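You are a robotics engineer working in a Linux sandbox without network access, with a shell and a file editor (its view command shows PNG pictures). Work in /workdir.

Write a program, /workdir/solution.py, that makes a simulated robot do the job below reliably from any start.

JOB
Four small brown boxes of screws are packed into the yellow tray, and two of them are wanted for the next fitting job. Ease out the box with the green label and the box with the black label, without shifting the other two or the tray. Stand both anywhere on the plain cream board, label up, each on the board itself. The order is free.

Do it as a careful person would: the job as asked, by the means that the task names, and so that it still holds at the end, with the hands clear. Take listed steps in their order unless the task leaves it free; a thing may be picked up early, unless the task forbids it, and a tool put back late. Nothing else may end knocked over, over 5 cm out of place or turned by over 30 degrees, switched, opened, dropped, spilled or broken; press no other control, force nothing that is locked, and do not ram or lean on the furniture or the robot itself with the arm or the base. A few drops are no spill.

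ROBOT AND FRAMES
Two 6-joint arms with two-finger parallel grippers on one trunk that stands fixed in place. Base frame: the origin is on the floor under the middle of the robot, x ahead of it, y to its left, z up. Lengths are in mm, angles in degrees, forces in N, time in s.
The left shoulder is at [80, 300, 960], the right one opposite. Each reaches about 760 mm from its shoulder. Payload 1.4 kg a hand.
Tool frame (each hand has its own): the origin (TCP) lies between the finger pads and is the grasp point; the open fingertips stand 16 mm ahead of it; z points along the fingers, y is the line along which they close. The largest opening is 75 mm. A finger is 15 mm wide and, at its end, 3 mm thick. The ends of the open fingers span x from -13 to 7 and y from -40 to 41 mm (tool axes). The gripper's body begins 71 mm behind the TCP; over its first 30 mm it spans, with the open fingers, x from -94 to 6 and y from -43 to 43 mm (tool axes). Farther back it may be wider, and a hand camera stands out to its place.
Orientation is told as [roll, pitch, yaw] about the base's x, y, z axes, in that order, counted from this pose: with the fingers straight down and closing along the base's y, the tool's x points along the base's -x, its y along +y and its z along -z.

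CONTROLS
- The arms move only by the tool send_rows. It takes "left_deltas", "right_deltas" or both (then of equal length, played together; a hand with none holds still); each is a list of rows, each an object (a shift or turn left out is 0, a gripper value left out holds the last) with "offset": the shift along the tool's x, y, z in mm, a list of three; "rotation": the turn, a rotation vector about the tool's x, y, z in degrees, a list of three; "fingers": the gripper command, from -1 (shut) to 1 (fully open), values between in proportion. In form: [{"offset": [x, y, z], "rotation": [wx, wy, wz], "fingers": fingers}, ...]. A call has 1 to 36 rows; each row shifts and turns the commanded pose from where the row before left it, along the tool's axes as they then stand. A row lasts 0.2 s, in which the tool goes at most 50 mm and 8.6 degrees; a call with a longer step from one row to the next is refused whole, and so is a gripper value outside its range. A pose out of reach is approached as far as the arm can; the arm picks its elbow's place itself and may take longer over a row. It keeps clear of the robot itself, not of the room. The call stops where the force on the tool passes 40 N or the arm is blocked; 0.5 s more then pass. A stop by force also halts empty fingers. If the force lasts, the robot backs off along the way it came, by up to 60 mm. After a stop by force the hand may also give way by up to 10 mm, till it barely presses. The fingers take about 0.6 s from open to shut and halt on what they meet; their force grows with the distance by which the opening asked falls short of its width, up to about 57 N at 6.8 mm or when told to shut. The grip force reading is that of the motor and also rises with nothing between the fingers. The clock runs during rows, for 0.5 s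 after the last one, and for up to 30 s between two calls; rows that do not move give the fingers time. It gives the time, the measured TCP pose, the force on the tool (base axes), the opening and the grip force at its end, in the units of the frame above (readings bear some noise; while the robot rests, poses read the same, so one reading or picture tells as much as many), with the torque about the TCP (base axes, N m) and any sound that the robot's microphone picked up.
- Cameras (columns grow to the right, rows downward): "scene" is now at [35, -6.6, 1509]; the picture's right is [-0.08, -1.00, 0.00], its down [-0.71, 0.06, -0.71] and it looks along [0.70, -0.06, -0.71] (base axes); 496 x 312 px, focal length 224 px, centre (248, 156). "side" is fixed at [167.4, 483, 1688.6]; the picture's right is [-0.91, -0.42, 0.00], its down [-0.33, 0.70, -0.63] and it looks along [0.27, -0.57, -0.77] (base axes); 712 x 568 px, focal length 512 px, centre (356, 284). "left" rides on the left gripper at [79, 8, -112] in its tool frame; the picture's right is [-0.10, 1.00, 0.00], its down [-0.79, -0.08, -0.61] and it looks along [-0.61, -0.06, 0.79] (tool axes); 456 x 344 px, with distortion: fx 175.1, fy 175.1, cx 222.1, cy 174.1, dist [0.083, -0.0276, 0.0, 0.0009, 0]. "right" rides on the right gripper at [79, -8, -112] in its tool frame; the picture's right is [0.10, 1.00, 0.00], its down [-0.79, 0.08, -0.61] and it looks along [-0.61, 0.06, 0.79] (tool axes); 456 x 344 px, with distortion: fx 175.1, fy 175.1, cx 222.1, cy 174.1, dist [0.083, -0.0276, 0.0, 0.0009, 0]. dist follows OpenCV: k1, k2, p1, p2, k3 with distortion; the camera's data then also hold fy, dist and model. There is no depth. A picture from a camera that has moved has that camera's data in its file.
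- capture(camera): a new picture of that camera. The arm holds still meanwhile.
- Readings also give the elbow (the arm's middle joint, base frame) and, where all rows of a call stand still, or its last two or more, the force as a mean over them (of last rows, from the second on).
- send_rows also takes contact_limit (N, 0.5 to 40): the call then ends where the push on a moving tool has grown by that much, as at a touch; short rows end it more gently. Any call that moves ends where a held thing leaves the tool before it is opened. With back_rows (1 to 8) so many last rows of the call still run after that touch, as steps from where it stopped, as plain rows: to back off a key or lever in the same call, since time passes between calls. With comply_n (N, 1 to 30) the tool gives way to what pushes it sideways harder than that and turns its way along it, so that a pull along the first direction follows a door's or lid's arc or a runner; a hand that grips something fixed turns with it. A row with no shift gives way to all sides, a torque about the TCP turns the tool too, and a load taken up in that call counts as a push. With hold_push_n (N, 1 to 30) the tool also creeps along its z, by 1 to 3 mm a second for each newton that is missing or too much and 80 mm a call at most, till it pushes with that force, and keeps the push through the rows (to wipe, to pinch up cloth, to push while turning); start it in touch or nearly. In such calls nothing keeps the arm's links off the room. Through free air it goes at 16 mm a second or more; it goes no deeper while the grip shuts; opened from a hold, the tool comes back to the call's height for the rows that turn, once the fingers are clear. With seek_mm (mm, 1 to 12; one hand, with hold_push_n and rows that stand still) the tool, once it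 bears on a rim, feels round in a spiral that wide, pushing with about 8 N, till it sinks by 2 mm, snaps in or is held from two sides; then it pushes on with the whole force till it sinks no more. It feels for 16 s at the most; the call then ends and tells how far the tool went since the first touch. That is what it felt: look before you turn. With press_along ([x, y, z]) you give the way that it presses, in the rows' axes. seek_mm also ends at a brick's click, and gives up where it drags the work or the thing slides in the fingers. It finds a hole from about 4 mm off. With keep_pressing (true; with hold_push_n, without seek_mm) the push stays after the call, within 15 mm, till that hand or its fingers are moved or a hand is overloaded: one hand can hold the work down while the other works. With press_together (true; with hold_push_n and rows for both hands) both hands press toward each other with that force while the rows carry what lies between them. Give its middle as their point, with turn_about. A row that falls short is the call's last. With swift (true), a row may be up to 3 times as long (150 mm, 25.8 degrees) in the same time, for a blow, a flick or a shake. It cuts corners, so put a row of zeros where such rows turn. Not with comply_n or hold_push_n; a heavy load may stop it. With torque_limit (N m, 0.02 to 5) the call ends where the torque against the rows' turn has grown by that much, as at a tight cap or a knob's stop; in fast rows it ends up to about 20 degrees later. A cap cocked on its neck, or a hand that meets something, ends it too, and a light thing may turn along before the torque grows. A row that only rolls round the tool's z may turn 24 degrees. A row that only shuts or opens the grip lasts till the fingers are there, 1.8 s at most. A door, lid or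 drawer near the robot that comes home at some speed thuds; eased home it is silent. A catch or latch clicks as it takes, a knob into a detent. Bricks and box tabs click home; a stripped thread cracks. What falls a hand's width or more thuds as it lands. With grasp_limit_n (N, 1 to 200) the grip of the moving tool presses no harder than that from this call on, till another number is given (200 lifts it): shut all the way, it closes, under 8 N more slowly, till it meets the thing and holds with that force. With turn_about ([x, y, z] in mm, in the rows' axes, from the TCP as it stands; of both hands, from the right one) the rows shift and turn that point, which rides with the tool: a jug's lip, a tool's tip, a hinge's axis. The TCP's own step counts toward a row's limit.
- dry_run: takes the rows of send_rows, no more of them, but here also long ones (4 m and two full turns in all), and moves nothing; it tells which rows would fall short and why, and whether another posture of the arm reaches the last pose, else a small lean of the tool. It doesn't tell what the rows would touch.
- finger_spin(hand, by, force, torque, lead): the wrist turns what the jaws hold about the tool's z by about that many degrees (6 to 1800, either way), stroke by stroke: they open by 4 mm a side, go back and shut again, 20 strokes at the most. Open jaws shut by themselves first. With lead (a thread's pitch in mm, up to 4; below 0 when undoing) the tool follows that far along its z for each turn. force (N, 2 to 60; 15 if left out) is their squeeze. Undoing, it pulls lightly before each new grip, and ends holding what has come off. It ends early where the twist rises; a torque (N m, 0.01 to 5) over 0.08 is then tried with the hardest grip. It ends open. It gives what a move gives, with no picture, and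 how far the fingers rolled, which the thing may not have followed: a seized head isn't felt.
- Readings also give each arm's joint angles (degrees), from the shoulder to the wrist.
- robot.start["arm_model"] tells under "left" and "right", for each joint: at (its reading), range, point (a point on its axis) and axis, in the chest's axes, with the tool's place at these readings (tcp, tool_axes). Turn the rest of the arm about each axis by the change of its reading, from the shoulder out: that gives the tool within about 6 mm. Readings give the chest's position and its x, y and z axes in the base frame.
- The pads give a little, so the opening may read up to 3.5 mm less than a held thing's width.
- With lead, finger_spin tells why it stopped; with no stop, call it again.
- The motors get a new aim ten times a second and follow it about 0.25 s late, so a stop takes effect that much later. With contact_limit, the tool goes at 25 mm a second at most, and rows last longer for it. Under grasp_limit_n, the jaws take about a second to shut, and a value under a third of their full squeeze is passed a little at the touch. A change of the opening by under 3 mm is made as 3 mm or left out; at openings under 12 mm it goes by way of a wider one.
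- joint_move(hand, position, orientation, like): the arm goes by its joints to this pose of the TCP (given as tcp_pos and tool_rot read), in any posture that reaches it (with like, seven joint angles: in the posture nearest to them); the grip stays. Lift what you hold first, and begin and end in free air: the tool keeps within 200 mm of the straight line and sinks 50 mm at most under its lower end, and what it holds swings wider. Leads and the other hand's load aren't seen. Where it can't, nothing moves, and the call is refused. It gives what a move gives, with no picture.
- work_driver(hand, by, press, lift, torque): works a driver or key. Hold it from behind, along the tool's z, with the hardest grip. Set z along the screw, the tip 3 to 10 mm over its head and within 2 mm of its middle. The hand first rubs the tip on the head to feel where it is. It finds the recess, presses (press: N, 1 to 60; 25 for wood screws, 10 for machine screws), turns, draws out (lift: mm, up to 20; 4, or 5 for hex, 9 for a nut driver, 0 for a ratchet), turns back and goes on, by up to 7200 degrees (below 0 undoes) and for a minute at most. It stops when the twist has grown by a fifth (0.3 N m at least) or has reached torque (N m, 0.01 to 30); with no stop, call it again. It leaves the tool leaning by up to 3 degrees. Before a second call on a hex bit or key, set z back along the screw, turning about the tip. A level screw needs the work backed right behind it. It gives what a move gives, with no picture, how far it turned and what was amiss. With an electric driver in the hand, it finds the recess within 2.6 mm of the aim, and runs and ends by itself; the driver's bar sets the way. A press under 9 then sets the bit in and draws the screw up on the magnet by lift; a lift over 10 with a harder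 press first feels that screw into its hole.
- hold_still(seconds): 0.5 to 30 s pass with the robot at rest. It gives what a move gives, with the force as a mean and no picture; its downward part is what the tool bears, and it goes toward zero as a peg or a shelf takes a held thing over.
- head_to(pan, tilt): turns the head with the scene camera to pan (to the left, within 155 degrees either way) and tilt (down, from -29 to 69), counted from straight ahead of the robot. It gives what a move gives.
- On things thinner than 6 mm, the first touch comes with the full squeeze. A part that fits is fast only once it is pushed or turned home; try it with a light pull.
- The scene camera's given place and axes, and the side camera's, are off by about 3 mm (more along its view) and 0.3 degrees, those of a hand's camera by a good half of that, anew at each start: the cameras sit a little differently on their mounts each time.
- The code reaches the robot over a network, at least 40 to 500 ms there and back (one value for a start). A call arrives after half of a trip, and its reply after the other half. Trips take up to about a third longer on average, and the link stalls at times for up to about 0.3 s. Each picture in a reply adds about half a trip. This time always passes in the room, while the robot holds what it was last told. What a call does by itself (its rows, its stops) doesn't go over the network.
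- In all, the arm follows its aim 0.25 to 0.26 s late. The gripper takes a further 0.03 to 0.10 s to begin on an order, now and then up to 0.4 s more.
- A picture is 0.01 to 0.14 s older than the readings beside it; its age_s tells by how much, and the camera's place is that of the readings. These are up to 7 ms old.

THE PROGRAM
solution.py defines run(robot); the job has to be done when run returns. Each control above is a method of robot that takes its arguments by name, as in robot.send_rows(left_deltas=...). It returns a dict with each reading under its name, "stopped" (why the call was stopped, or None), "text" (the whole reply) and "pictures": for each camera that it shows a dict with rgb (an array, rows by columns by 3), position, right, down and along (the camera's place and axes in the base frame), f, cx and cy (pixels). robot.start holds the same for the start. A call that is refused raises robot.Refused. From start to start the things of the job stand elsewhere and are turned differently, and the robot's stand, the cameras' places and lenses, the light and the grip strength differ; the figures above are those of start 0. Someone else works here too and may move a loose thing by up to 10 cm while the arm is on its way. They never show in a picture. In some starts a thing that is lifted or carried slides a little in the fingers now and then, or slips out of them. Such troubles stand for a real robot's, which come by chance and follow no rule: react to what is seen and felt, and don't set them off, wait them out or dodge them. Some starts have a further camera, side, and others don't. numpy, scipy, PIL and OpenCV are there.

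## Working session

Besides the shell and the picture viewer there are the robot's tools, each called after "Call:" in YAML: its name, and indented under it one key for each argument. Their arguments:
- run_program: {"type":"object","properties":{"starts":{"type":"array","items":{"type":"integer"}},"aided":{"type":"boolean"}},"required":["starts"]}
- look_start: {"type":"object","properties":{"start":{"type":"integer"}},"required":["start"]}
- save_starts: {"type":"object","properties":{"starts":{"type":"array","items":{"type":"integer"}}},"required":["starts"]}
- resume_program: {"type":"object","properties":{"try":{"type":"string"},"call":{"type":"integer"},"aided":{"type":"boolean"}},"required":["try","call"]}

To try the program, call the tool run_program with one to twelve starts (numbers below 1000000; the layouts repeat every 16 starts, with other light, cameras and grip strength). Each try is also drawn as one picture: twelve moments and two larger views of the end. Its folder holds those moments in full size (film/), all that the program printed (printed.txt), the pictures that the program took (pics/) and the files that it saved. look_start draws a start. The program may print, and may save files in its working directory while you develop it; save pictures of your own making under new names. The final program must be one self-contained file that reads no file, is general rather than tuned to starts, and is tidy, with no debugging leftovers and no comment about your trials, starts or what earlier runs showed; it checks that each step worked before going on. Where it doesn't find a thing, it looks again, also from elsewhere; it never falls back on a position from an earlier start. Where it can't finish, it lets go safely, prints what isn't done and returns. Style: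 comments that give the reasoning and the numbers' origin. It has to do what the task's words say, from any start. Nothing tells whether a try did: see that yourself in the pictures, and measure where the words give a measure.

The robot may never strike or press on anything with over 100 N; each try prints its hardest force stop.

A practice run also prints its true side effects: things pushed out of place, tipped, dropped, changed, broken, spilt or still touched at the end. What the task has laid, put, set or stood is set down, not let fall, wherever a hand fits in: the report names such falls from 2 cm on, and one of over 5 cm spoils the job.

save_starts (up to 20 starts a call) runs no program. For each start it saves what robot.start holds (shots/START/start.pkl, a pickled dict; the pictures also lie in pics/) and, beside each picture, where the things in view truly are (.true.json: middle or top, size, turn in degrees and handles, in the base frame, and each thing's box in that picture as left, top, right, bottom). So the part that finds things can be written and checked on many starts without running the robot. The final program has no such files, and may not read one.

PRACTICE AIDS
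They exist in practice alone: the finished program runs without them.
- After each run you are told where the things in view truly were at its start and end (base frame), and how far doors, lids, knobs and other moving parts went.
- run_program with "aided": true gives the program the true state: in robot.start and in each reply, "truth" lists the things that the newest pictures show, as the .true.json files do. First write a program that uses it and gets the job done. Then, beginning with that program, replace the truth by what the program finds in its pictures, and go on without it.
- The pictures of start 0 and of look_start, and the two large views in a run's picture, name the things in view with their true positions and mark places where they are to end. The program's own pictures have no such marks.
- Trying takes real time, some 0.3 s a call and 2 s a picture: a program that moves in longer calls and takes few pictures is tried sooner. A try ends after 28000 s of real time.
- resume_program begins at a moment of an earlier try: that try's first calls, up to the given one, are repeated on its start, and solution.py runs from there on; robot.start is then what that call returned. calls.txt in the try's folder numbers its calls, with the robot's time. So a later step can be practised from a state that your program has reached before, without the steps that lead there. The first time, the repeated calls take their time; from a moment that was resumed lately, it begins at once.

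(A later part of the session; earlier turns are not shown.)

View /workdir/pics/m0.png

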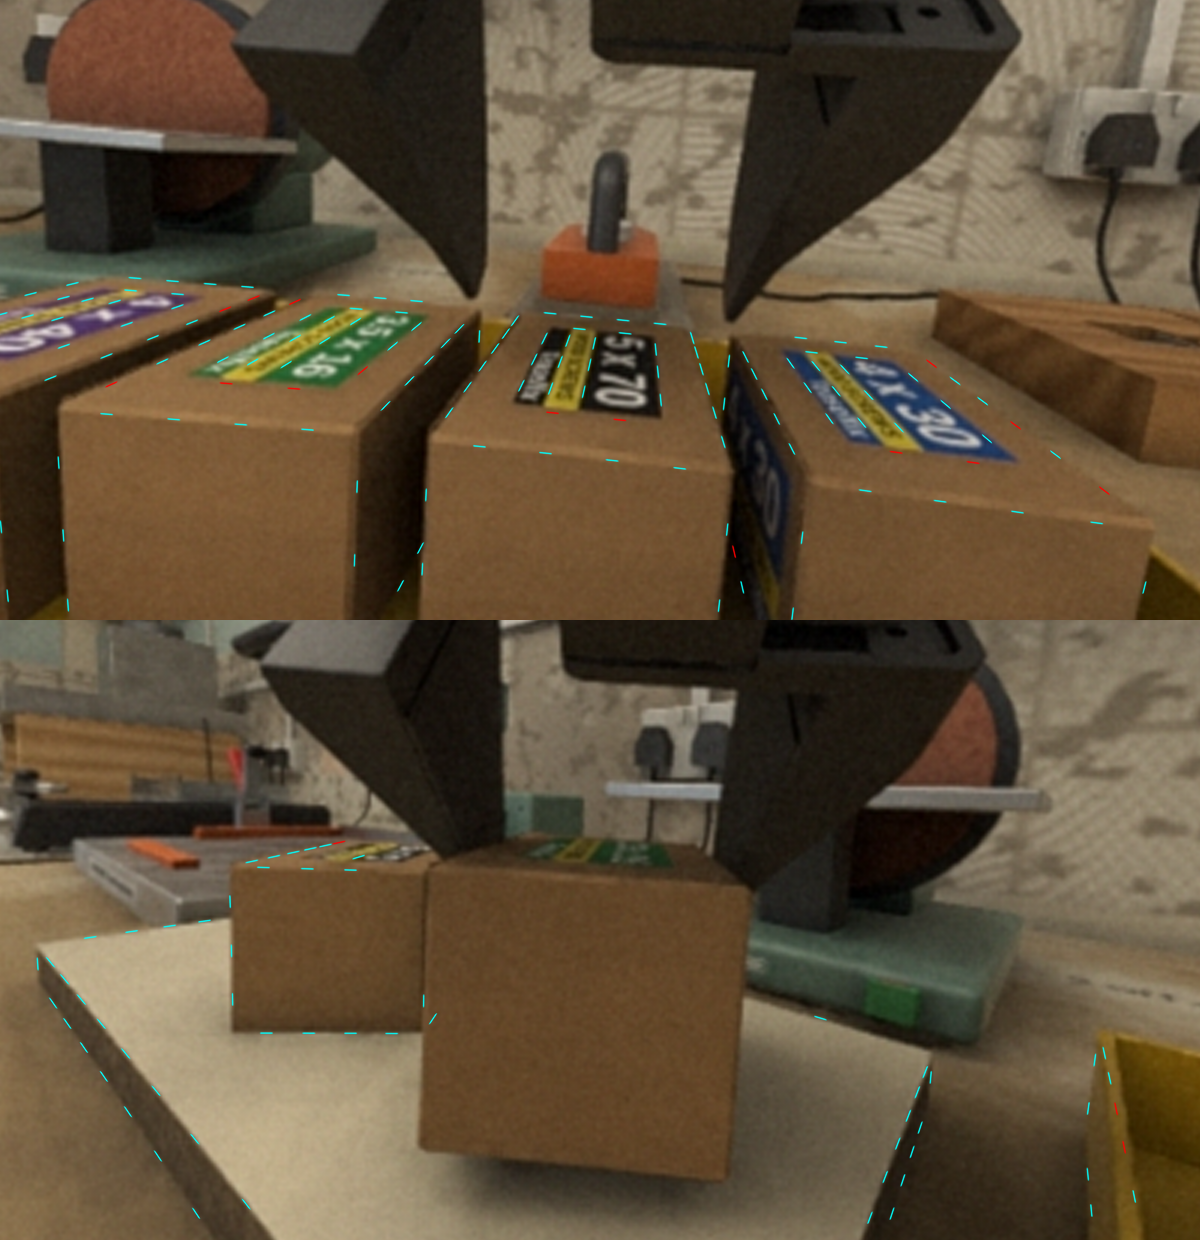

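```bash
cd /workdir/dev; ls -la; cat build.sh; cat head.py; cat vision.py
```

```text
total 180
drwxr-xr-x 2 agent agent  4096 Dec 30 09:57 .
drwxr-xr-x 8 agent agent  4096 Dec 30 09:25 ..
-rw-r--r-- 1 agent agent  1743 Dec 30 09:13 base0.py
-rwxr-xr-x 1 agent agent   241 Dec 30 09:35 build.sh
-rw-r--r-- 1 agent agent  1177 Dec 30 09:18 col.py
-rw-r--r-- 1 agent agent  2339 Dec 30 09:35 devtail.py
-rw-r--r-- 1 agent agent  1267 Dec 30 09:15 fing.py
-rw-r--r-- 1 agent agent   798 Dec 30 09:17 fit0.py
-rw-r--r-- 1 agent agent  1336 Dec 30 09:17 fit1.py
-rw-r--r-- 1 agent agent 10989 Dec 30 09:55 hand.py
-rw-r--r-- 1 agent agent     8 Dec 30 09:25 head.py
-rw-r--r-- 1 agent agent 11028 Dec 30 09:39 job.py
-rw-r--r-- 1 agent agent 15500 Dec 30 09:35 job_v1.py
-rw-r--r-- 1 agent agent  1838 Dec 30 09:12 kin.py
-rw-r--r-- 1 agent agent  1143 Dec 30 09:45 leads.py
-rw-r--r-- 1 agent agent   755 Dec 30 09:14 mont.py
-rw-r--r-- 1 agent agent  1116 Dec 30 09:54 show.py
-rw-r--r-- 1 agent agent   902 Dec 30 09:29 stiff.py
-rw-r--r-- 1 agent agent  1111 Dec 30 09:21 t1.py
-rw-r--r-- 1 agent agent   563 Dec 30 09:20 t2.py
-rw-r--r-- 1 agent agent  1408 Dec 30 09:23 t3.py
-rw-r--r-- 1 agent agent   601 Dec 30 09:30 t4.py
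-rw-r--r-- 1 agent agent  1371 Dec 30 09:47 t5.py
-rw-r--r-- 1 agent agent  1259 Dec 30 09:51 t6.py
-rw-r--r-- 1 agent agent  1305 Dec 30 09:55 t7.py
-rw-r--r-- 1 agent agent  1757 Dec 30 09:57 t8.py
-rw-r--r-- 1 agent agent   486 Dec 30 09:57 t9.py
-rw-r--r-- 1 agent agent 17658 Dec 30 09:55 vision.py
-rw-r--r-- 1 agent agent 16306 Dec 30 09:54 vision_v1.py
-rw-r--r-- 1 agent agent  1569 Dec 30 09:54 vt.py
-rw-r--r-- 1 agent agent   875 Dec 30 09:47 x_block.py
#!/bin/bash
cd /workdir/dev
if [ "$1" = final ]; then cat head.py vision.py hand.py job.py | grep -v '# DEV$' > ../solution.py
else cat head.py vision.py hand.py job.py devtail.py $2 > ../solution.py; fi
python3 -m py_compile ../solution.py
"""x"""
import copy
import itertools

import cv2
import numpy as np
from scipy.ndimage import gaussian_filter1d
from scipy.optimize import least_squares
from scipy.spatial.transform import Rotation

# ---------------------------------------------------------------------------
# The things of the job (mm; colours as sRGB under the workshop's light)
# ---------------------------------------------------------------------------
WANTED = ("green", "black")
BOX = np.array([85.0, 60.0, 55.0])       # length, width, height
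BOARD = np.array([170.0, 340.0, 18.0])
TRAY = np.array([200.0, 340.0, 35.0])
TRAY_WALL = 3.0                          # thickness of the tray's floor and walls
LABEL = (27.5, 17.0)                     # half sides of the label, centred on the lid
STRIPE = (1.7, 9.8)                      # its yellow stripe, across from the middle
LABEL_RGB = {"green": (35, 112, 55), "black": (34, 32, 28),
             "purple": (88, 56, 108), "blue": (38, 76, 132)}
CARD_RGB, STRIPE_RGB, PRINT_RGB = (146, 108, 68), (190, 168, 58), (215, 208, 195)
BOARD_RGB, BENCH_RGB, TRAY_RGB = (200, 180, 146), (126, 100, 68), (135, 100, 24)

UP = np.array([0.0, 0.0, 1.0])


def turn(rotvec):
    """Rotation matrix of a rotation vector in degrees."""
    return Rotation.from_rotvec(rotvec, degrees=True).as_matrix()


def rotvec(matrix):
    return Rotation.from_matrix(matrix).as_rotvec(degrees=True)


def wrap(angle, period=360.0):
    return (angle + period / 2) % period - period / 2


class Pose:
    """A place and three axes (the columns of R) in the base frame."""

    def __init__(self, p, R):
        self.p, self.R = np.array(p, float), np.array(R, float)

    def __matmul__(self, other):
        return Pose(self.out(other.p), self.R @ other.R)

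    def inverse(self):
        return Pose(-self.R.T @ self.p, self.R.T)

    def out(self, local):
        return np.asarray(local) @ self.R.T + self.p

    def into(self, points):
        return (np.asarray(points) - self.p) @ self.R

    def shifted(self, by):
        return Pose(self.p + by, self.R)

    def nudged(self, step):
        """Shifted by step[:3] and turned by step[3:], along and about its own axes."""
        return self @ Pose(step[:3], turn(step[3:]))

    @property
    def yaw(self):
        """Heading of the y axis, which is level for a box and for the jaws alike."""
        return np.degrees(np.arctan2(-self.R[0, 1], self.R[1, 1]))


def level(p, yaw):
    return Pose(p, turn(UP * yaw))


class Thing:
    """A block of known size, with the straight edges that a picture shows of it."""

    def __init__(self, name, size, pose):
        self.name, self.half, self.pose = name, size / 2, pose
        # The cartons' edges are rounded, and show half a millimetre inside the block.
        half = self.half - (0.5 if name in LABEL_RGB else 0.0)
        corners = np.array(list(itertools.product((-1, 1), repeat=3))) * half
        edges = [(a, b) for a, b in itertools.combinations(corners, 2) if (a != b).sum() == 1]
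        self.solids = [(np.zeros(3), half)]
        if name in LABEL_RGB:
            (u, v), z = LABEL, self.half[2]
            edges += [((-u, y, z), (u, y, z)) for y in (-v, v) + STRIPE]
            edges += [((x, -v, z), (x, v, z)) for x in (-u, u)]
        elif name == "tray":
            self.solids = []
            for axis, sign in itertools.product((0, 1), (-1, 1)):
                middle, wall = np.zeros(3), half.copy()
                middle[axis], wall[axis] = sign * (half[axis] - TRAY_WALL / 2), TRAY_WALL / 2
                self.solids.append((middle, wall))
        # Each edge is cut in pieces of about 14 mm, the corners left out.
        pieces, printed = [], []
        for number, (a, b) in enumerate(np.array(edges)):
            count = int(np.clip(np.linalg.norm(b - a) / 14, 1, 10))
            cuts = a + np.linspace(0.06, 0.94, count + 1)[:, None] * (b - a)
            pieces += list(zip(cuts[:-1], cuts[1:]))
            printed += [number >= 12] * count
        self.pieces, self.printed = np.array(pieces), np.array(printed)

    @property
    def top(self):
        return self.pose.p[2] + self.half[2]

    @property
    def foot(self):
        return self.pose.p[2] - self.half[2]

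    def at(self, pose):
        other = copy.copy(self)
        other.pose = pose
        return other

    def outline(self):
        """The four corners as seen from above."""
        signs = np.array([(1, 1, 0), (-1, 1, 0), (-1, -1, 0), (1, -1, 0)])
        return self.pose.out(signs * self.half)

    def inset(self, points):
        """How far each point lies inside the outline (below 0: outside)."""
        return (self.half[:2] - np.abs(self.pose.into(points)[..., :2])).min(-1)

    def hides(self, eye, points):
        """Whether this thing stands between the eye and each point (slab test)."""
        start = self.pose.into(eye)
        ray = self.pose.into(points) - start
        ray[np.abs(ray) < 1e-9] = 1e-9
        hidden = np.zeros(len(points), bool)
        for middle, half in self.solids:
            # 0.6 mm smaller, so that an edge is not hidden by its own faces.
            a, b = (middle - half + 0.6 - start) / ray, (middle + half - 0.6 - start) / ray
            enter, leave = np.minimum(a, b).max(1), np.maximum(a, b).min(1)
            hidden |= (enter < leave) & (enter < 1) & (leave > 0)
        return hidden


def clearance(one, other):
    """The gap between two things as seen from above (below 0: they overlap)."""
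    gaps = []
    for a, b in ((one, other), (other, one)):
        corners = a.pose.into(b.outline())[:, :2]
        gaps += [*(corners.min(0) - a.half[:2]), *(-corners.max(0) - a.half[:2])]
    return max(gaps)


# ---------------------------------------------------------------------------
# Seeing
# ---------------------------------------------------------------------------
class View:
    """One picture with its camera."""

    def __init__(self, picture):
        self.rgb = np.asarray(picture["rgb"], np.float32)
        self.camera = Pose(picture["position"],
                           np.transpose([picture[k] for k in ("right", "down", "along")]))
        self.focal = np.array([picture["f"], picture.get("fy", picture["f"])])
        self.centre = np.array([picture["cx"], picture["cy"]]) - 0.5  # to array indices
        self.dist = picture.get("dist", np.zeros(5))
        self.root = np.sqrt(self.rgb)  # evens out the contrast of bright and shaded edges
        self.mount = Pose(np.zeros(3), np.eye(3))  # the camera in the frame of what carries it
        self.free = np.ones(self.rgb.shape[:2], np.float32)  # 0.5: the hand, 0: a held box

    def pixels(self, points, camera=None):
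        local = (camera or self.camera).into(points)
        depth = np.maximum(local[..., 2], 1e-3)
        # Far outside the picture the lens formula would fold back into it.
        x, y = (np.clip(local[..., i] / depth, -1.8, 1.8) for i in (0, 1))
        k1, k2, p1, p2, k3 = self.dist
        r2 = x * x + y * y
        near = np.minimum(r2, 3.0)
        radial = 1 + near * (k1 + near * (k2 + near * k3))
        bent = np.stack([x * radial + 2 * p1 * x * y + p2 * (r2 + 2 * x * x),
                         y * radial + 2 * p2 * x * y + p1 * (r2 + 2 * y * y)], -1)
        return np.where(local[..., 2:] > 1, bent * self.focal + self.centre, -1e3)

    def read(self, image, pixels):
        flat = pixels.reshape(len(pixels), -1, 2).astype(np.float32)
        values = cv2.remap(image, flat, None, cv2.INTER_LINEAR, borderValue=0)
        return values.reshape(pixels.shape[:-1] + image.shape[2:])


def mask_hand(view, tool, gap):
    """Blank out the fingers and the gripper's body in a hand camera's picture."""
    h, rows, columns = gap / 2, *view.free.shape
    finger = np.array([(9, h - 1, 20), (9, h + 4, 20), (-13, h - 1, 16), (9, h + 27, -45),
                       (9, h + 27, -72), (9, h - 1, -72), (-62, h - 1, -60)])
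    body = np.array([(9, -70, -58), (9, 70, -58), (-94, -70, -58), (-94, 70, -58)])
    shapes = [view.pixels(tool.out(part)) for part in (finger, finger * (1, -1, 1), body)]
    shapes[2] = np.vstack([shapes[2], (0, rows), (columns, rows)])
    for shape in shapes:
        cv2.fillConvexPoly(view.free, cv2.convexHull(shape.round().astype(np.int32)), 0.5)


def tone(rgb):
    """Brightness and two colour differences, on a log scale.

    There exposure and colour cast are mere offsets, which a correlation ignores.
    """
    r, g, b = np.moveaxis(np.log(rgb + 20), -1, 0)
    return np.stack([(r + g + b) / 6, r - g, 0.7 * (g - b)], -1).astype(np.float32)


def yellowness(rgb):
    """1 on the tray (green over blue about 3 to 1), 0 on wood and card (1.5) and on orange."""
    r, g, b = np.moveaxis(rgb + 10, -1, 0)
    return (np.clip((g / b - 1.8) / 0.6, 0, 1) * (r < 1.8 * g))[..., None].astype(np.float32)


def paint(half, cell, patches):
    """A pattern as seen from above (rows along x), from patches of (x0, x1, y0, y1, rgb)."""
    shape = [2 * int(h / cell) + 1 for h in half]
    x, y = np.meshgrid(*[(np.arange(5 * n) - (5 * n - 1) / 2) * cell / 5 for n in shape],
                       indexing="ij")
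    image = np.zeros(x.shape + (3,), np.float32)
    for x0, x1, y0, y1, rgb in patches:
        image[(x >= x0) & (x <= x1) & (y >= y0) & (y <= y1)] = rgb
    image = cv2.GaussianBlur(image, (0, 0), 3.5, sigmaY=6)  # as soft as the pictures will be
    return cv2.resize(image, shape[::-1], interpolation=cv2.INTER_AREA)


def lid_pattern(colour, cell):
    (u, v), ink = LABEL, np.array(LABEL_RGB[colour])
    lettered = 0.6 * ink + 0.4 * np.array(PRINT_RGB)
    return paint((37, 26), cell, [(-99, 99, -99, 99, CARD_RGB), (-u, u, -v, v, ink),
                                  (-u, u, *STRIPE, STRIPE_RGB), (-24, 24, -13, -2, lettered),
                                  (-24, 5, 11, 16, lettered)])


def slab_pattern(size, rgb, cell, hole=None):
    """A plain rectangle with 25 mm of bench all round it."""
    x, y = size[:2] / 2
    patches = [(-999, 999, -999, 999, BENCH_RGB), (-x, x, -y, y, rgb)]
    if hole is not None:
        patches.append((-hole[0], hole[0], -hole[1], hole[1], CARD_RGB))
    return paint((x + 25, y + 25), cell, patches)


def search(view, patterns, feature, cell, middle, radius, yaws):
    """Slide patterns over the level plane through `middle`, at each of the yaws.

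    Gives the matches as (correlation, name, pose), the best first, and of several
    at one place only the best.
    """
    patterns = {name: feature(pattern) for name, pattern in patterns.items()}
    rows, columns = next(iter(patterns.values())).shape[:2]
    count = int(radius / cell) + max(rows, columns) // 2
    steps = np.arange(-count, count + 1) * cell
    grid = np.stack([*np.meshgrid(steps, steps, indexing="ij"), np.zeros((len(steps),) * 2)], -1)
    cell_px = cell * view.focal[0] / np.linalg.norm(middle - view.camera.p)
    image = cv2.GaussianBlur(view.rgb, (0, 0), max(0.3, 0.3 * cell_px))
    inner = np.s_[rows // 2:-(rows // 2), columns // 2:-(columns // 2)]
    matches = []
    for yaw in yaws:
        points = level(middle, yaw).out(grid)
        pixels = view.pixels(points)
        flat, seen = view.read(image, pixels), view.read(view.free, pixels) > 0.99
        if not seen.any():
            return []
        flat[~seen] = flat[seen].mean(0)
        flat = feature(cv2.GaussianBlur(flat, (3, 7), 0.5, sigmaY=1.1))
        enough = cv2.blur(seen.astype(np.float32), (columns, rows))[inner] > 0.75
        for name, pattern in patterns.items():
            # A correlation counts only where the contrast is a third of the pattern's or more.
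            contrast = cv2.matchTemplate(flat, pattern, cv2.TM_CCOEFF) / (
                pattern.var((0, 1)).sum() * rows * columns)
            score = cv2.matchTemplate(flat, pattern, cv2.TM_CCOEFF_NORMED)
            score *= enough & (contrast > 0.33)
            peaks = (score > 0.4) & (score == cv2.dilate(score, np.ones((9, 9), np.uint8)))
            matches += [(float(s), name, level(p, yaw))
                        for s, p in zip(score[peaks], points[inner][peaks])]
    kept = []
    for match in sorted(matches, key=lambda m: -m[0]):
        if all(np.linalg.norm(match[2].p - k[2].p) > min(rows, columns) * cell for k in kept):
            kept.append(match)
    return kept


def edge_marks(view, camera, things, span):
    """Look across each visible piece of edge, `span` pixels either way, for the real edge.

    Gives, for each thing: the pieces' middles in its own frame, the pixels where the edge
    was found, the directions across it, the pieces' weights and how clear the edge was (0..1).
    """
    across = np.arange(-span - 1.5, span + 1.6, 0.5)
    marks = []
    for thing in things:
        a, b = thing.pieces[:, :1], thing.pieces[:, 1:]
        local = a + np.linspace(0.1, 0.9, 5)[:, None] * (b - a)
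        points = thing.pose.out(local)
        pixels = view.pixels(points, camera)
        along = pixels[:, -1] - pixels[:, 0]
        length = np.linalg.norm(along, axis=1) + 1e-9
        normal = along[:, ::-1] * (1, -1) / length[:, None]
        probes = pixels[:, :, None] + across[:, None] * normal[:, None, None]
        # The hand lies at tool x under 10 and cannot hide what is on the camera's side of that.
        in_front = view.mount.out(camera.into(points[:, 2]))[:, 0] > 10
        free = view.read(view.free, probes).min((1, 2))
        good = (length > 1.5) & (free > np.where(in_front, 0.49, 0.99))
        # A label's lines are 7 mm apart; seen at a slant they run together and match anything.
        sideways = np.cross(UP, (b - a)[:, 0] / np.linalg.norm(b - a, axis=2))
        apart = view.pixels(thing.pose.out(local[:, 2] + 7 * sideways), camera) - pixels[:, 2]
        good &= ~thing.printed | (np.abs((apart * normal).sum(1)) > 0.8 + 0.4 * span)
        for other in things if good.any() else ():
            good &= ~other.hides(camera.p, points.reshape(-1, 3)).reshape(-1, 5).any(1)
        profile = view.read(view.root, probes).mean(1)
        slope = np.linalg.norm(gaussian_filter1d(profile, 1.2, axis=1, order=1), axis=2) * 2
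        peak = (slope >= np.roll(slope, 1, 1)) & (slope > np.roll(slope, -1, 1))
        # A clear edge near the expected place beats a stronger one farther off.
        merit = peak * (np.abs(across) <= span) * np.minimum(slope, 1.0)
        merit = merit * np.exp(-0.5 * (across / (0.6 * span)) ** 2)
        row, at = np.arange(len(merit)), np.clip(merit.argmax(1), 1, len(across) - 2)
        before, top, after = slope[row, at - 1], slope[row, at], slope[row, at + 1]
        bend = np.minimum(before - 2 * top + after, -1e-6)
        offset = across[at] + 0.5 * np.clip(0.5 * (before - after) / bend, -1, 1)
        # The grain alone makes slopes of up to about 0.15.
        clear = np.clip((top - 0.15) / 0.5, 0, 1) * (merit.max(1) > 0)
        found = pixels[:, 2] + offset[:, None] * normal
        weight = np.clip(length / 12, 0.5, 2.5)
        marks.append([part[good] for part in (local[:, 2], found, normal, weight, clear)])
    return marks


def fit(view, carrier, things, slacks, spans, tries=1):
    """Adjust the camera's carrier and the things till their edges lie on the picture's.

    `slacks` has the expected error of the carrier and of each thing, as six numbers (mm along
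    and degrees about its own axes); 0 holds that number fixed. Further tries begin from
    scattered poses, since an edge that is far off locks on to its neighbour. Gives the carrier's
    pose, the things, and for each thing how much of its edges matched and how much is in view.
    """
    slack = np.array(slacks, float)
    loose = slack > 0

    def placed(values):
        steps = np.zeros_like(slack)
        steps[loose] = values * slack[loose]
        return (carrier.nudged(steps[0]) @ view.mount,
                [t.at(t.pose.nudged(step)) if step.any() else t for t, step in zip(things, steps[1:])])

    def misses(values, marks):
        camera, moved = placed(values)
        return [((view.pixels(t.pose.out(local), camera) - found) * normal).sum(1)
                for t, (local, found, normal, _, _) in zip(moved, marks)]

    def settle(values):
        for span in spans:
            marks = edge_marks(view, *placed(values), span)
            trust = np.concatenate([weight * clear for *_, weight, clear in marks])
            miss = np.concatenate(misses(values, marks))
            unit = np.eye(len(values))
            rates = np.transpose([(np.concatenate(misses(values + 0.01 * row, marks)) - miss) / 0.01
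                                  for row in unit])
            change = np.zeros(len(values))
            for _ in range(6):  # reweighting lets wrongly matched pieces drop out
                weight = trust / ((0.25 * span) ** 2 + (miss + rates @ change) ** 2)
                change = -np.linalg.solve((rates.T * weight) @ rates + unit,
                                          rates.T @ (weight * miss) + values)
            values = values + change
        marks = edge_marks(view, *placed(values), 3)
        tally = np.array([(weight[(np.abs(miss) < 1.2) & (clear > 0.1)].sum(), weight.sum())
                          for miss, (*_, weight, clear) in zip(misses(values, marks), marks)])
        matched, in_view = tally.sum(0)
        return matched - 0.5 * (in_view - matched) - 0.5 * values @ values, values, tally

    guesses = np.random.default_rng(0).normal(size=(tries, loose.sum()))
    guesses[0] = 0
    _, values, tally = max(map(settle, guesses), key=lambda result: result[0])
    camera, moved = placed(values)
    return camera @ view.mount.inverse(), moved, tally
```

```bash
cd /workdir/dev; cat hand.py
```

```text
# ---------------------------------------------------------------------------
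# The arm and its hand
# ---------------------------------------------------------------------------
FINGERS_DOWN = np.diag([-1.0, 1.0, -1.0])
FULL_OPENING = 75.0
# The joints act as springs of 80 (arm) and 10 (wrist) N m a radian, and friction holds
# each at rest within this many degrees of its command. Both follow from how far the
# joint readings trail the command, with and without a load. A newton at the fingers
# pulls them down by some 6 mm, so a box of screws has to be allowed for.
STIFFNESS = np.array([80.0, 80.0, 80.0, 10.0, 10.0, 10.0])
FRICTION = np.array([0.3, 0.7, 0.6, 0.5, 0.4, 0.25])
# Half width of the two shut fingers (second row) along the tool's z (first row),
# measured in the hand camera on their face toward it, at tool x = 6.
WEDGE = np.array([[-40.0, -30.0, -20.0, -10.0, 0.0, 10.0], [20.7, 16.0, 11.2, 7.0, 5.0, 3.2]])


class Setback(Exception):
    """A step did not work out; the job goes on from a fresh look."""


def hand_pose(p, yaw, tilt):
    """Jaws level, fingers pointing down and leaning forward by `tilt`."""
    return Pose(p, turn(UP * yaw) @ turn([0, -tilt, 0]) @ FINGERS_DOWN)


def between(a, b, share):
    return Pose(a.p + share * (b.p - a.p), a.R @ turn(share * rotvec(a.R.T @ b.R)))


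def difference(goal, now):
    return np.r_[goal.p - now.p, rotvec(goal.R @ now.R.T)]


class Arm:
    """The geometry of one arm, from the robot's own model of it."""

    def __init__(self, start, side):
        model = {key: np.array(value) for key, value in start["arm_model"][side].items()}
        self.used = model["range"][:, 0] < model["range"][:, 1]
        self.zero = model["at"][self.used]
        self.points = model["point"][self.used] + start["chest position"]
        self.axes = [axis / np.linalg.norm(axis) for axis in model["axis"][self.used]]
        self.tool = Pose(model["tcp"] + start["chest position"], turn(rotvec(model["tool_axes"].T)))
        base, shoulder, elbow, wrist, _, roll = self.points
        self.base = np.array([base[0], base[1], shoulder[2]])
        self.shoulder_out = np.linalg.norm(shoulder - self.base)
        self.length = np.linalg.norm(elbow - shoulder) + np.linalg.norm(wrist - elbow)
        # The hand swings sideways about a knuckle, where the last two axes cross. The
        # wrist's pitch axis lies `wrist_back` behind that and `wrist_up` toward the hand's back.
        knuckle = roll + self.axes[5] * ((self.points[4] - roll) @ self.axes[5])
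        self.knuckle = self.tool.into(knuckle)
        self.wrist_up = abs((wrist - knuckle) @ self.axes[4])
        self.wrist_back = np.sqrt(np.sum((wrist - knuckle) ** 2) - self.wrist_up ** 2)

    def forward(self, angles):
        """The tool's pose, and how it shifts and turns for one degree of each joint."""
        link, hinges = Pose(np.zeros(3), np.eye(3)), []
        for angle, point, axis in zip(angles - self.zero, self.points, self.axes):
            hinges.append((link.out(point), link.R @ axis))
            swing = turn(axis * angle)
            link = link @ Pose(point - swing @ point, swing)
        tool = link @ self.tool
        return tool, np.transpose([np.r_[np.radians(np.cross(axis, tool.p - point)), axis]
                                   for point, axis in hinges])

    def solve(self, pose, angles):
        """The joint angles for `pose`, by damped Newton steps from `angles`."""
        for _ in range(12):
            tool, rates = self.forward(angles)
            step = np.linalg.solve(rates.T @ rates + 0.002 * np.eye(6), rates.T @ difference(pose, tool))
            angles = angles + np.clip(step, -8, 8)
            if np.abs(step).max() < 0.005:
                break
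        return angles

    def sag(self, angles):
        """The degrees by which each joint must lead to bear one newton at the fingers."""
        lever = np.degrees(self.forward(angles)[1][2]) / 1000
        return np.degrees(lever / STIFFNESS)

    def reserve(self, pose):
        """How much of the arm's stretch is left at this pose (mm)."""
        x, y, up = pose.out(self.knuckle) - self.base
        out = np.hypot(x, y)
        lean = np.arctan2(pose.R[:2, 2] @ (x, y) / out, -pose.R[2, 2])
        sin, cos = np.sin(lean), np.cos(lean)
        return self.length - np.hypot(out - self.shoulder_out - self.wrist_back * sin + self.wrist_up * cos,
                                      up + self.wrist_back * cos + self.wrist_up * sin)

    def heading(self, point):
        """The yaw at which the hand points straight outward at this place."""
        return np.degrees(np.arctan2(point[1] - self.base[1], point[0] - self.base[0]))


class Hand:
    """One arm's hand. `read` is what its motors tell, `pose` where it truly is."""

    def __init__(self, robot, side):
        self.robot, self.side, self.arm = robot, side, Arm(robot.start, side)
        self.note(robot.start)
        self.aim = self.read
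        self.error = Pose(np.zeros(3), np.eye(3))
        self.load = 0.0
        self.nominal_mount = self.read.inverse() @ View(robot.start["pictures"][side]).camera
        self.mount = self.nominal_mount
        self.calibrated = False

    def note(self, reply):
        lean = Rotation.from_euler("xyz", reply[self.side + "_tool_rot"], degrees=True)
        self.read = Pose(reply[self.side + "_tcp_pos"], lean.as_matrix() @ FINGERS_DOWN)
        self.angles = np.array(reply[self.side + "_joint angles"])[self.arm.used]
        self.gap = reply[self.side + "_finger_gap"]

    @property
    def pose(self):
        return self.read @ self.error

    def place_at(self, pose):
        """Take note that the hand was seen to be at `pose`."""
        self.error = self.read.inverse() @ pose

    def send(self, rows, **limits):
        for first in range(0, len(rows), 36):
            reply = self.robot.send_rows(**{self.side + "_deltas": rows[first:first + 36]}, **limits)
            self.note(reply)
            if reply["stopped"]:
                self.aim = self.read
                raise Setback(reply["stopped"])

    def leads(self):
        """The joint angles, and by how much the command is ahead of each."""
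        angles = self.arm.solve(self.read, self.angles)
        return angles, self.arm.solve(self.aim, angles) - angles

    def weigh(self):
        """The load that best explains the joints' leads (N, good to about 0.7)."""
        angles, leads = self.leads()
        per_newton = self.arm.sag(angles) / FRICTION
        return per_newton @ (leads / FRICTION) / (per_newton @ per_newton)

    def move(self, *poses, speed=170, load=None, opening=None):
        """Go through these true poses, starting and ending gently; `load` is the one at the end.

        The command leads each joint by what its share of the load and its friction take.
        """
        path = [self.read, *(pose @ self.error.inverse() for pose in poses)]
        # A degree of turn counts as 6 mm, which keeps a row well under its 8.6 degrees.
        marks = np.cumsum([0] + [max(np.linalg.norm(b.p - a.p), 1e-6,
                                     6 * np.linalg.norm(rotvec(a.R.T @ b.R)))
                                 for a, b in zip(path, path[1:])])
        load = self.load if load is None else load
        strides = np.ones(int(marks[-1] / (0.2 * speed) + abs(load - self.load)) + 2)
        strides[[0, -1]] = 0.5
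        angles, leads = self.leads()
        drag = np.clip(leads - self.load * self.arm.sag(angles), -2 * FRICTION, 2 * FRICTION)
        rows = []
        for share in np.cumsum(strides) / strides.sum():
            done = share * marks[-1]
            leg = int(np.clip(np.searchsorted(marks, done) - 1, 0, len(poses) - 1))
            goal = between(path[leg], path[leg + 1], (done - marks[leg]) / (marks[leg + 1] - marks[leg]))
            change = self.arm.solve(goal, angles) - angles
            angles = angles + change
            # Three quarters of the friction, so that a joint which runs easier does not overshoot.
            # What it proved to need beyond that is kept for small corrections, and fades on the way.
            way = np.sign(change)
            drag += way * np.clip(0.75 * FRICTION - way * drag, -0.15 * np.abs(change), 6 * np.abs(change))
            borne = self.load + share * (load - self.load)
            rows += self.rows_to(self.arm.forward(angles + drag + borne * self.arm.sag(angles))[0])
        if opening is not None:
            rows[0]["fingers"] = 2 * opening / FULL_OPENING - 1
        self.load = load
        self.send(rows)

    def rows_to(self, aim):
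        """The row that takes the command to `aim`, or several if it would be too long."""
        start, rows = self.aim, []
        whole = difference(aim, start)
        count = int(max(np.linalg.norm(whole[:3]) / 48, np.linalg.norm(whole[3:]) / 8.3)) + 1
        for share in np.arange(1, count + 1) / count:
            there = between(start, aim, share)
            step, self.aim = self.aim.inverse() @ there, there
            rows.append({"offset": step.p.tolist(), "rotation": rotvec(step.R).tolist()})
        return rows

    def set_opening(self, opening, **limits):
        self.send([{"fingers": 2 * opening / FULL_OPENING - 1}, {"offset": [0, 0, 0]}], **limits)

    def view(self):
        view = View(self.robot.capture(camera=self.side)["pictures"][self.side])
        self.read = view.camera @ self.nominal_mount.inverse()
        view.camera, view.mount = self.pose @ self.mount, self.mount
        mask_hand(view, self.pose, self.gap)
        return view

    def calibrate(self, view):
        """Find how the camera sits on its mount, from the outline of the shut fingers.

        It is off by up to about 3 mm, as much as a finger has to spare between two boxes.
        """
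        z = np.arange(-40.0, 10.1)
        half = np.interp(z, *WEDGE)
        shifts = np.array([(0, y, z) for y in np.arange(-6, 6.1, 0.2)
                           for z in np.arange(-7, 7.1, 0.5)])
        light = np.log(view.rgb.mean(2) + 10)

        def light_at(y):
            points = np.stack([np.full_like(z, 6), y, z], 1) + shifts[:, None]
            return view.read(light, view.pixels(self.pose.out(points)))

        contrast = [np.clip(light_at(side * (half + 0.7)) - light_at(side * (half - 0.7)), -0.1, 0.5)
                    for side in (-1, 1)]
        best = (contrast[0] + contrast[1]).mean(1).argmax()
        print("CAL", shifts[best], contrast[0][best].mean().round(2), contrast[1][best].mean().round(2))  # DEV
        if min(side[best].mean() for side in contrast) < 0.1:
            return
        # Only the part across the line of sight can be seen, and only it matters.
        sight = np.array([6.0, 0.0, -10.0]) - self.mount.p
        shift = shifts[best] - sight * (shifts[best] @ sight) / (sight @ sight)
        self.mount, self.calibrated = self.mount.shifted(-shift), True
        view.camera, view.mount = self.pose @ self.mount, self.mount
```

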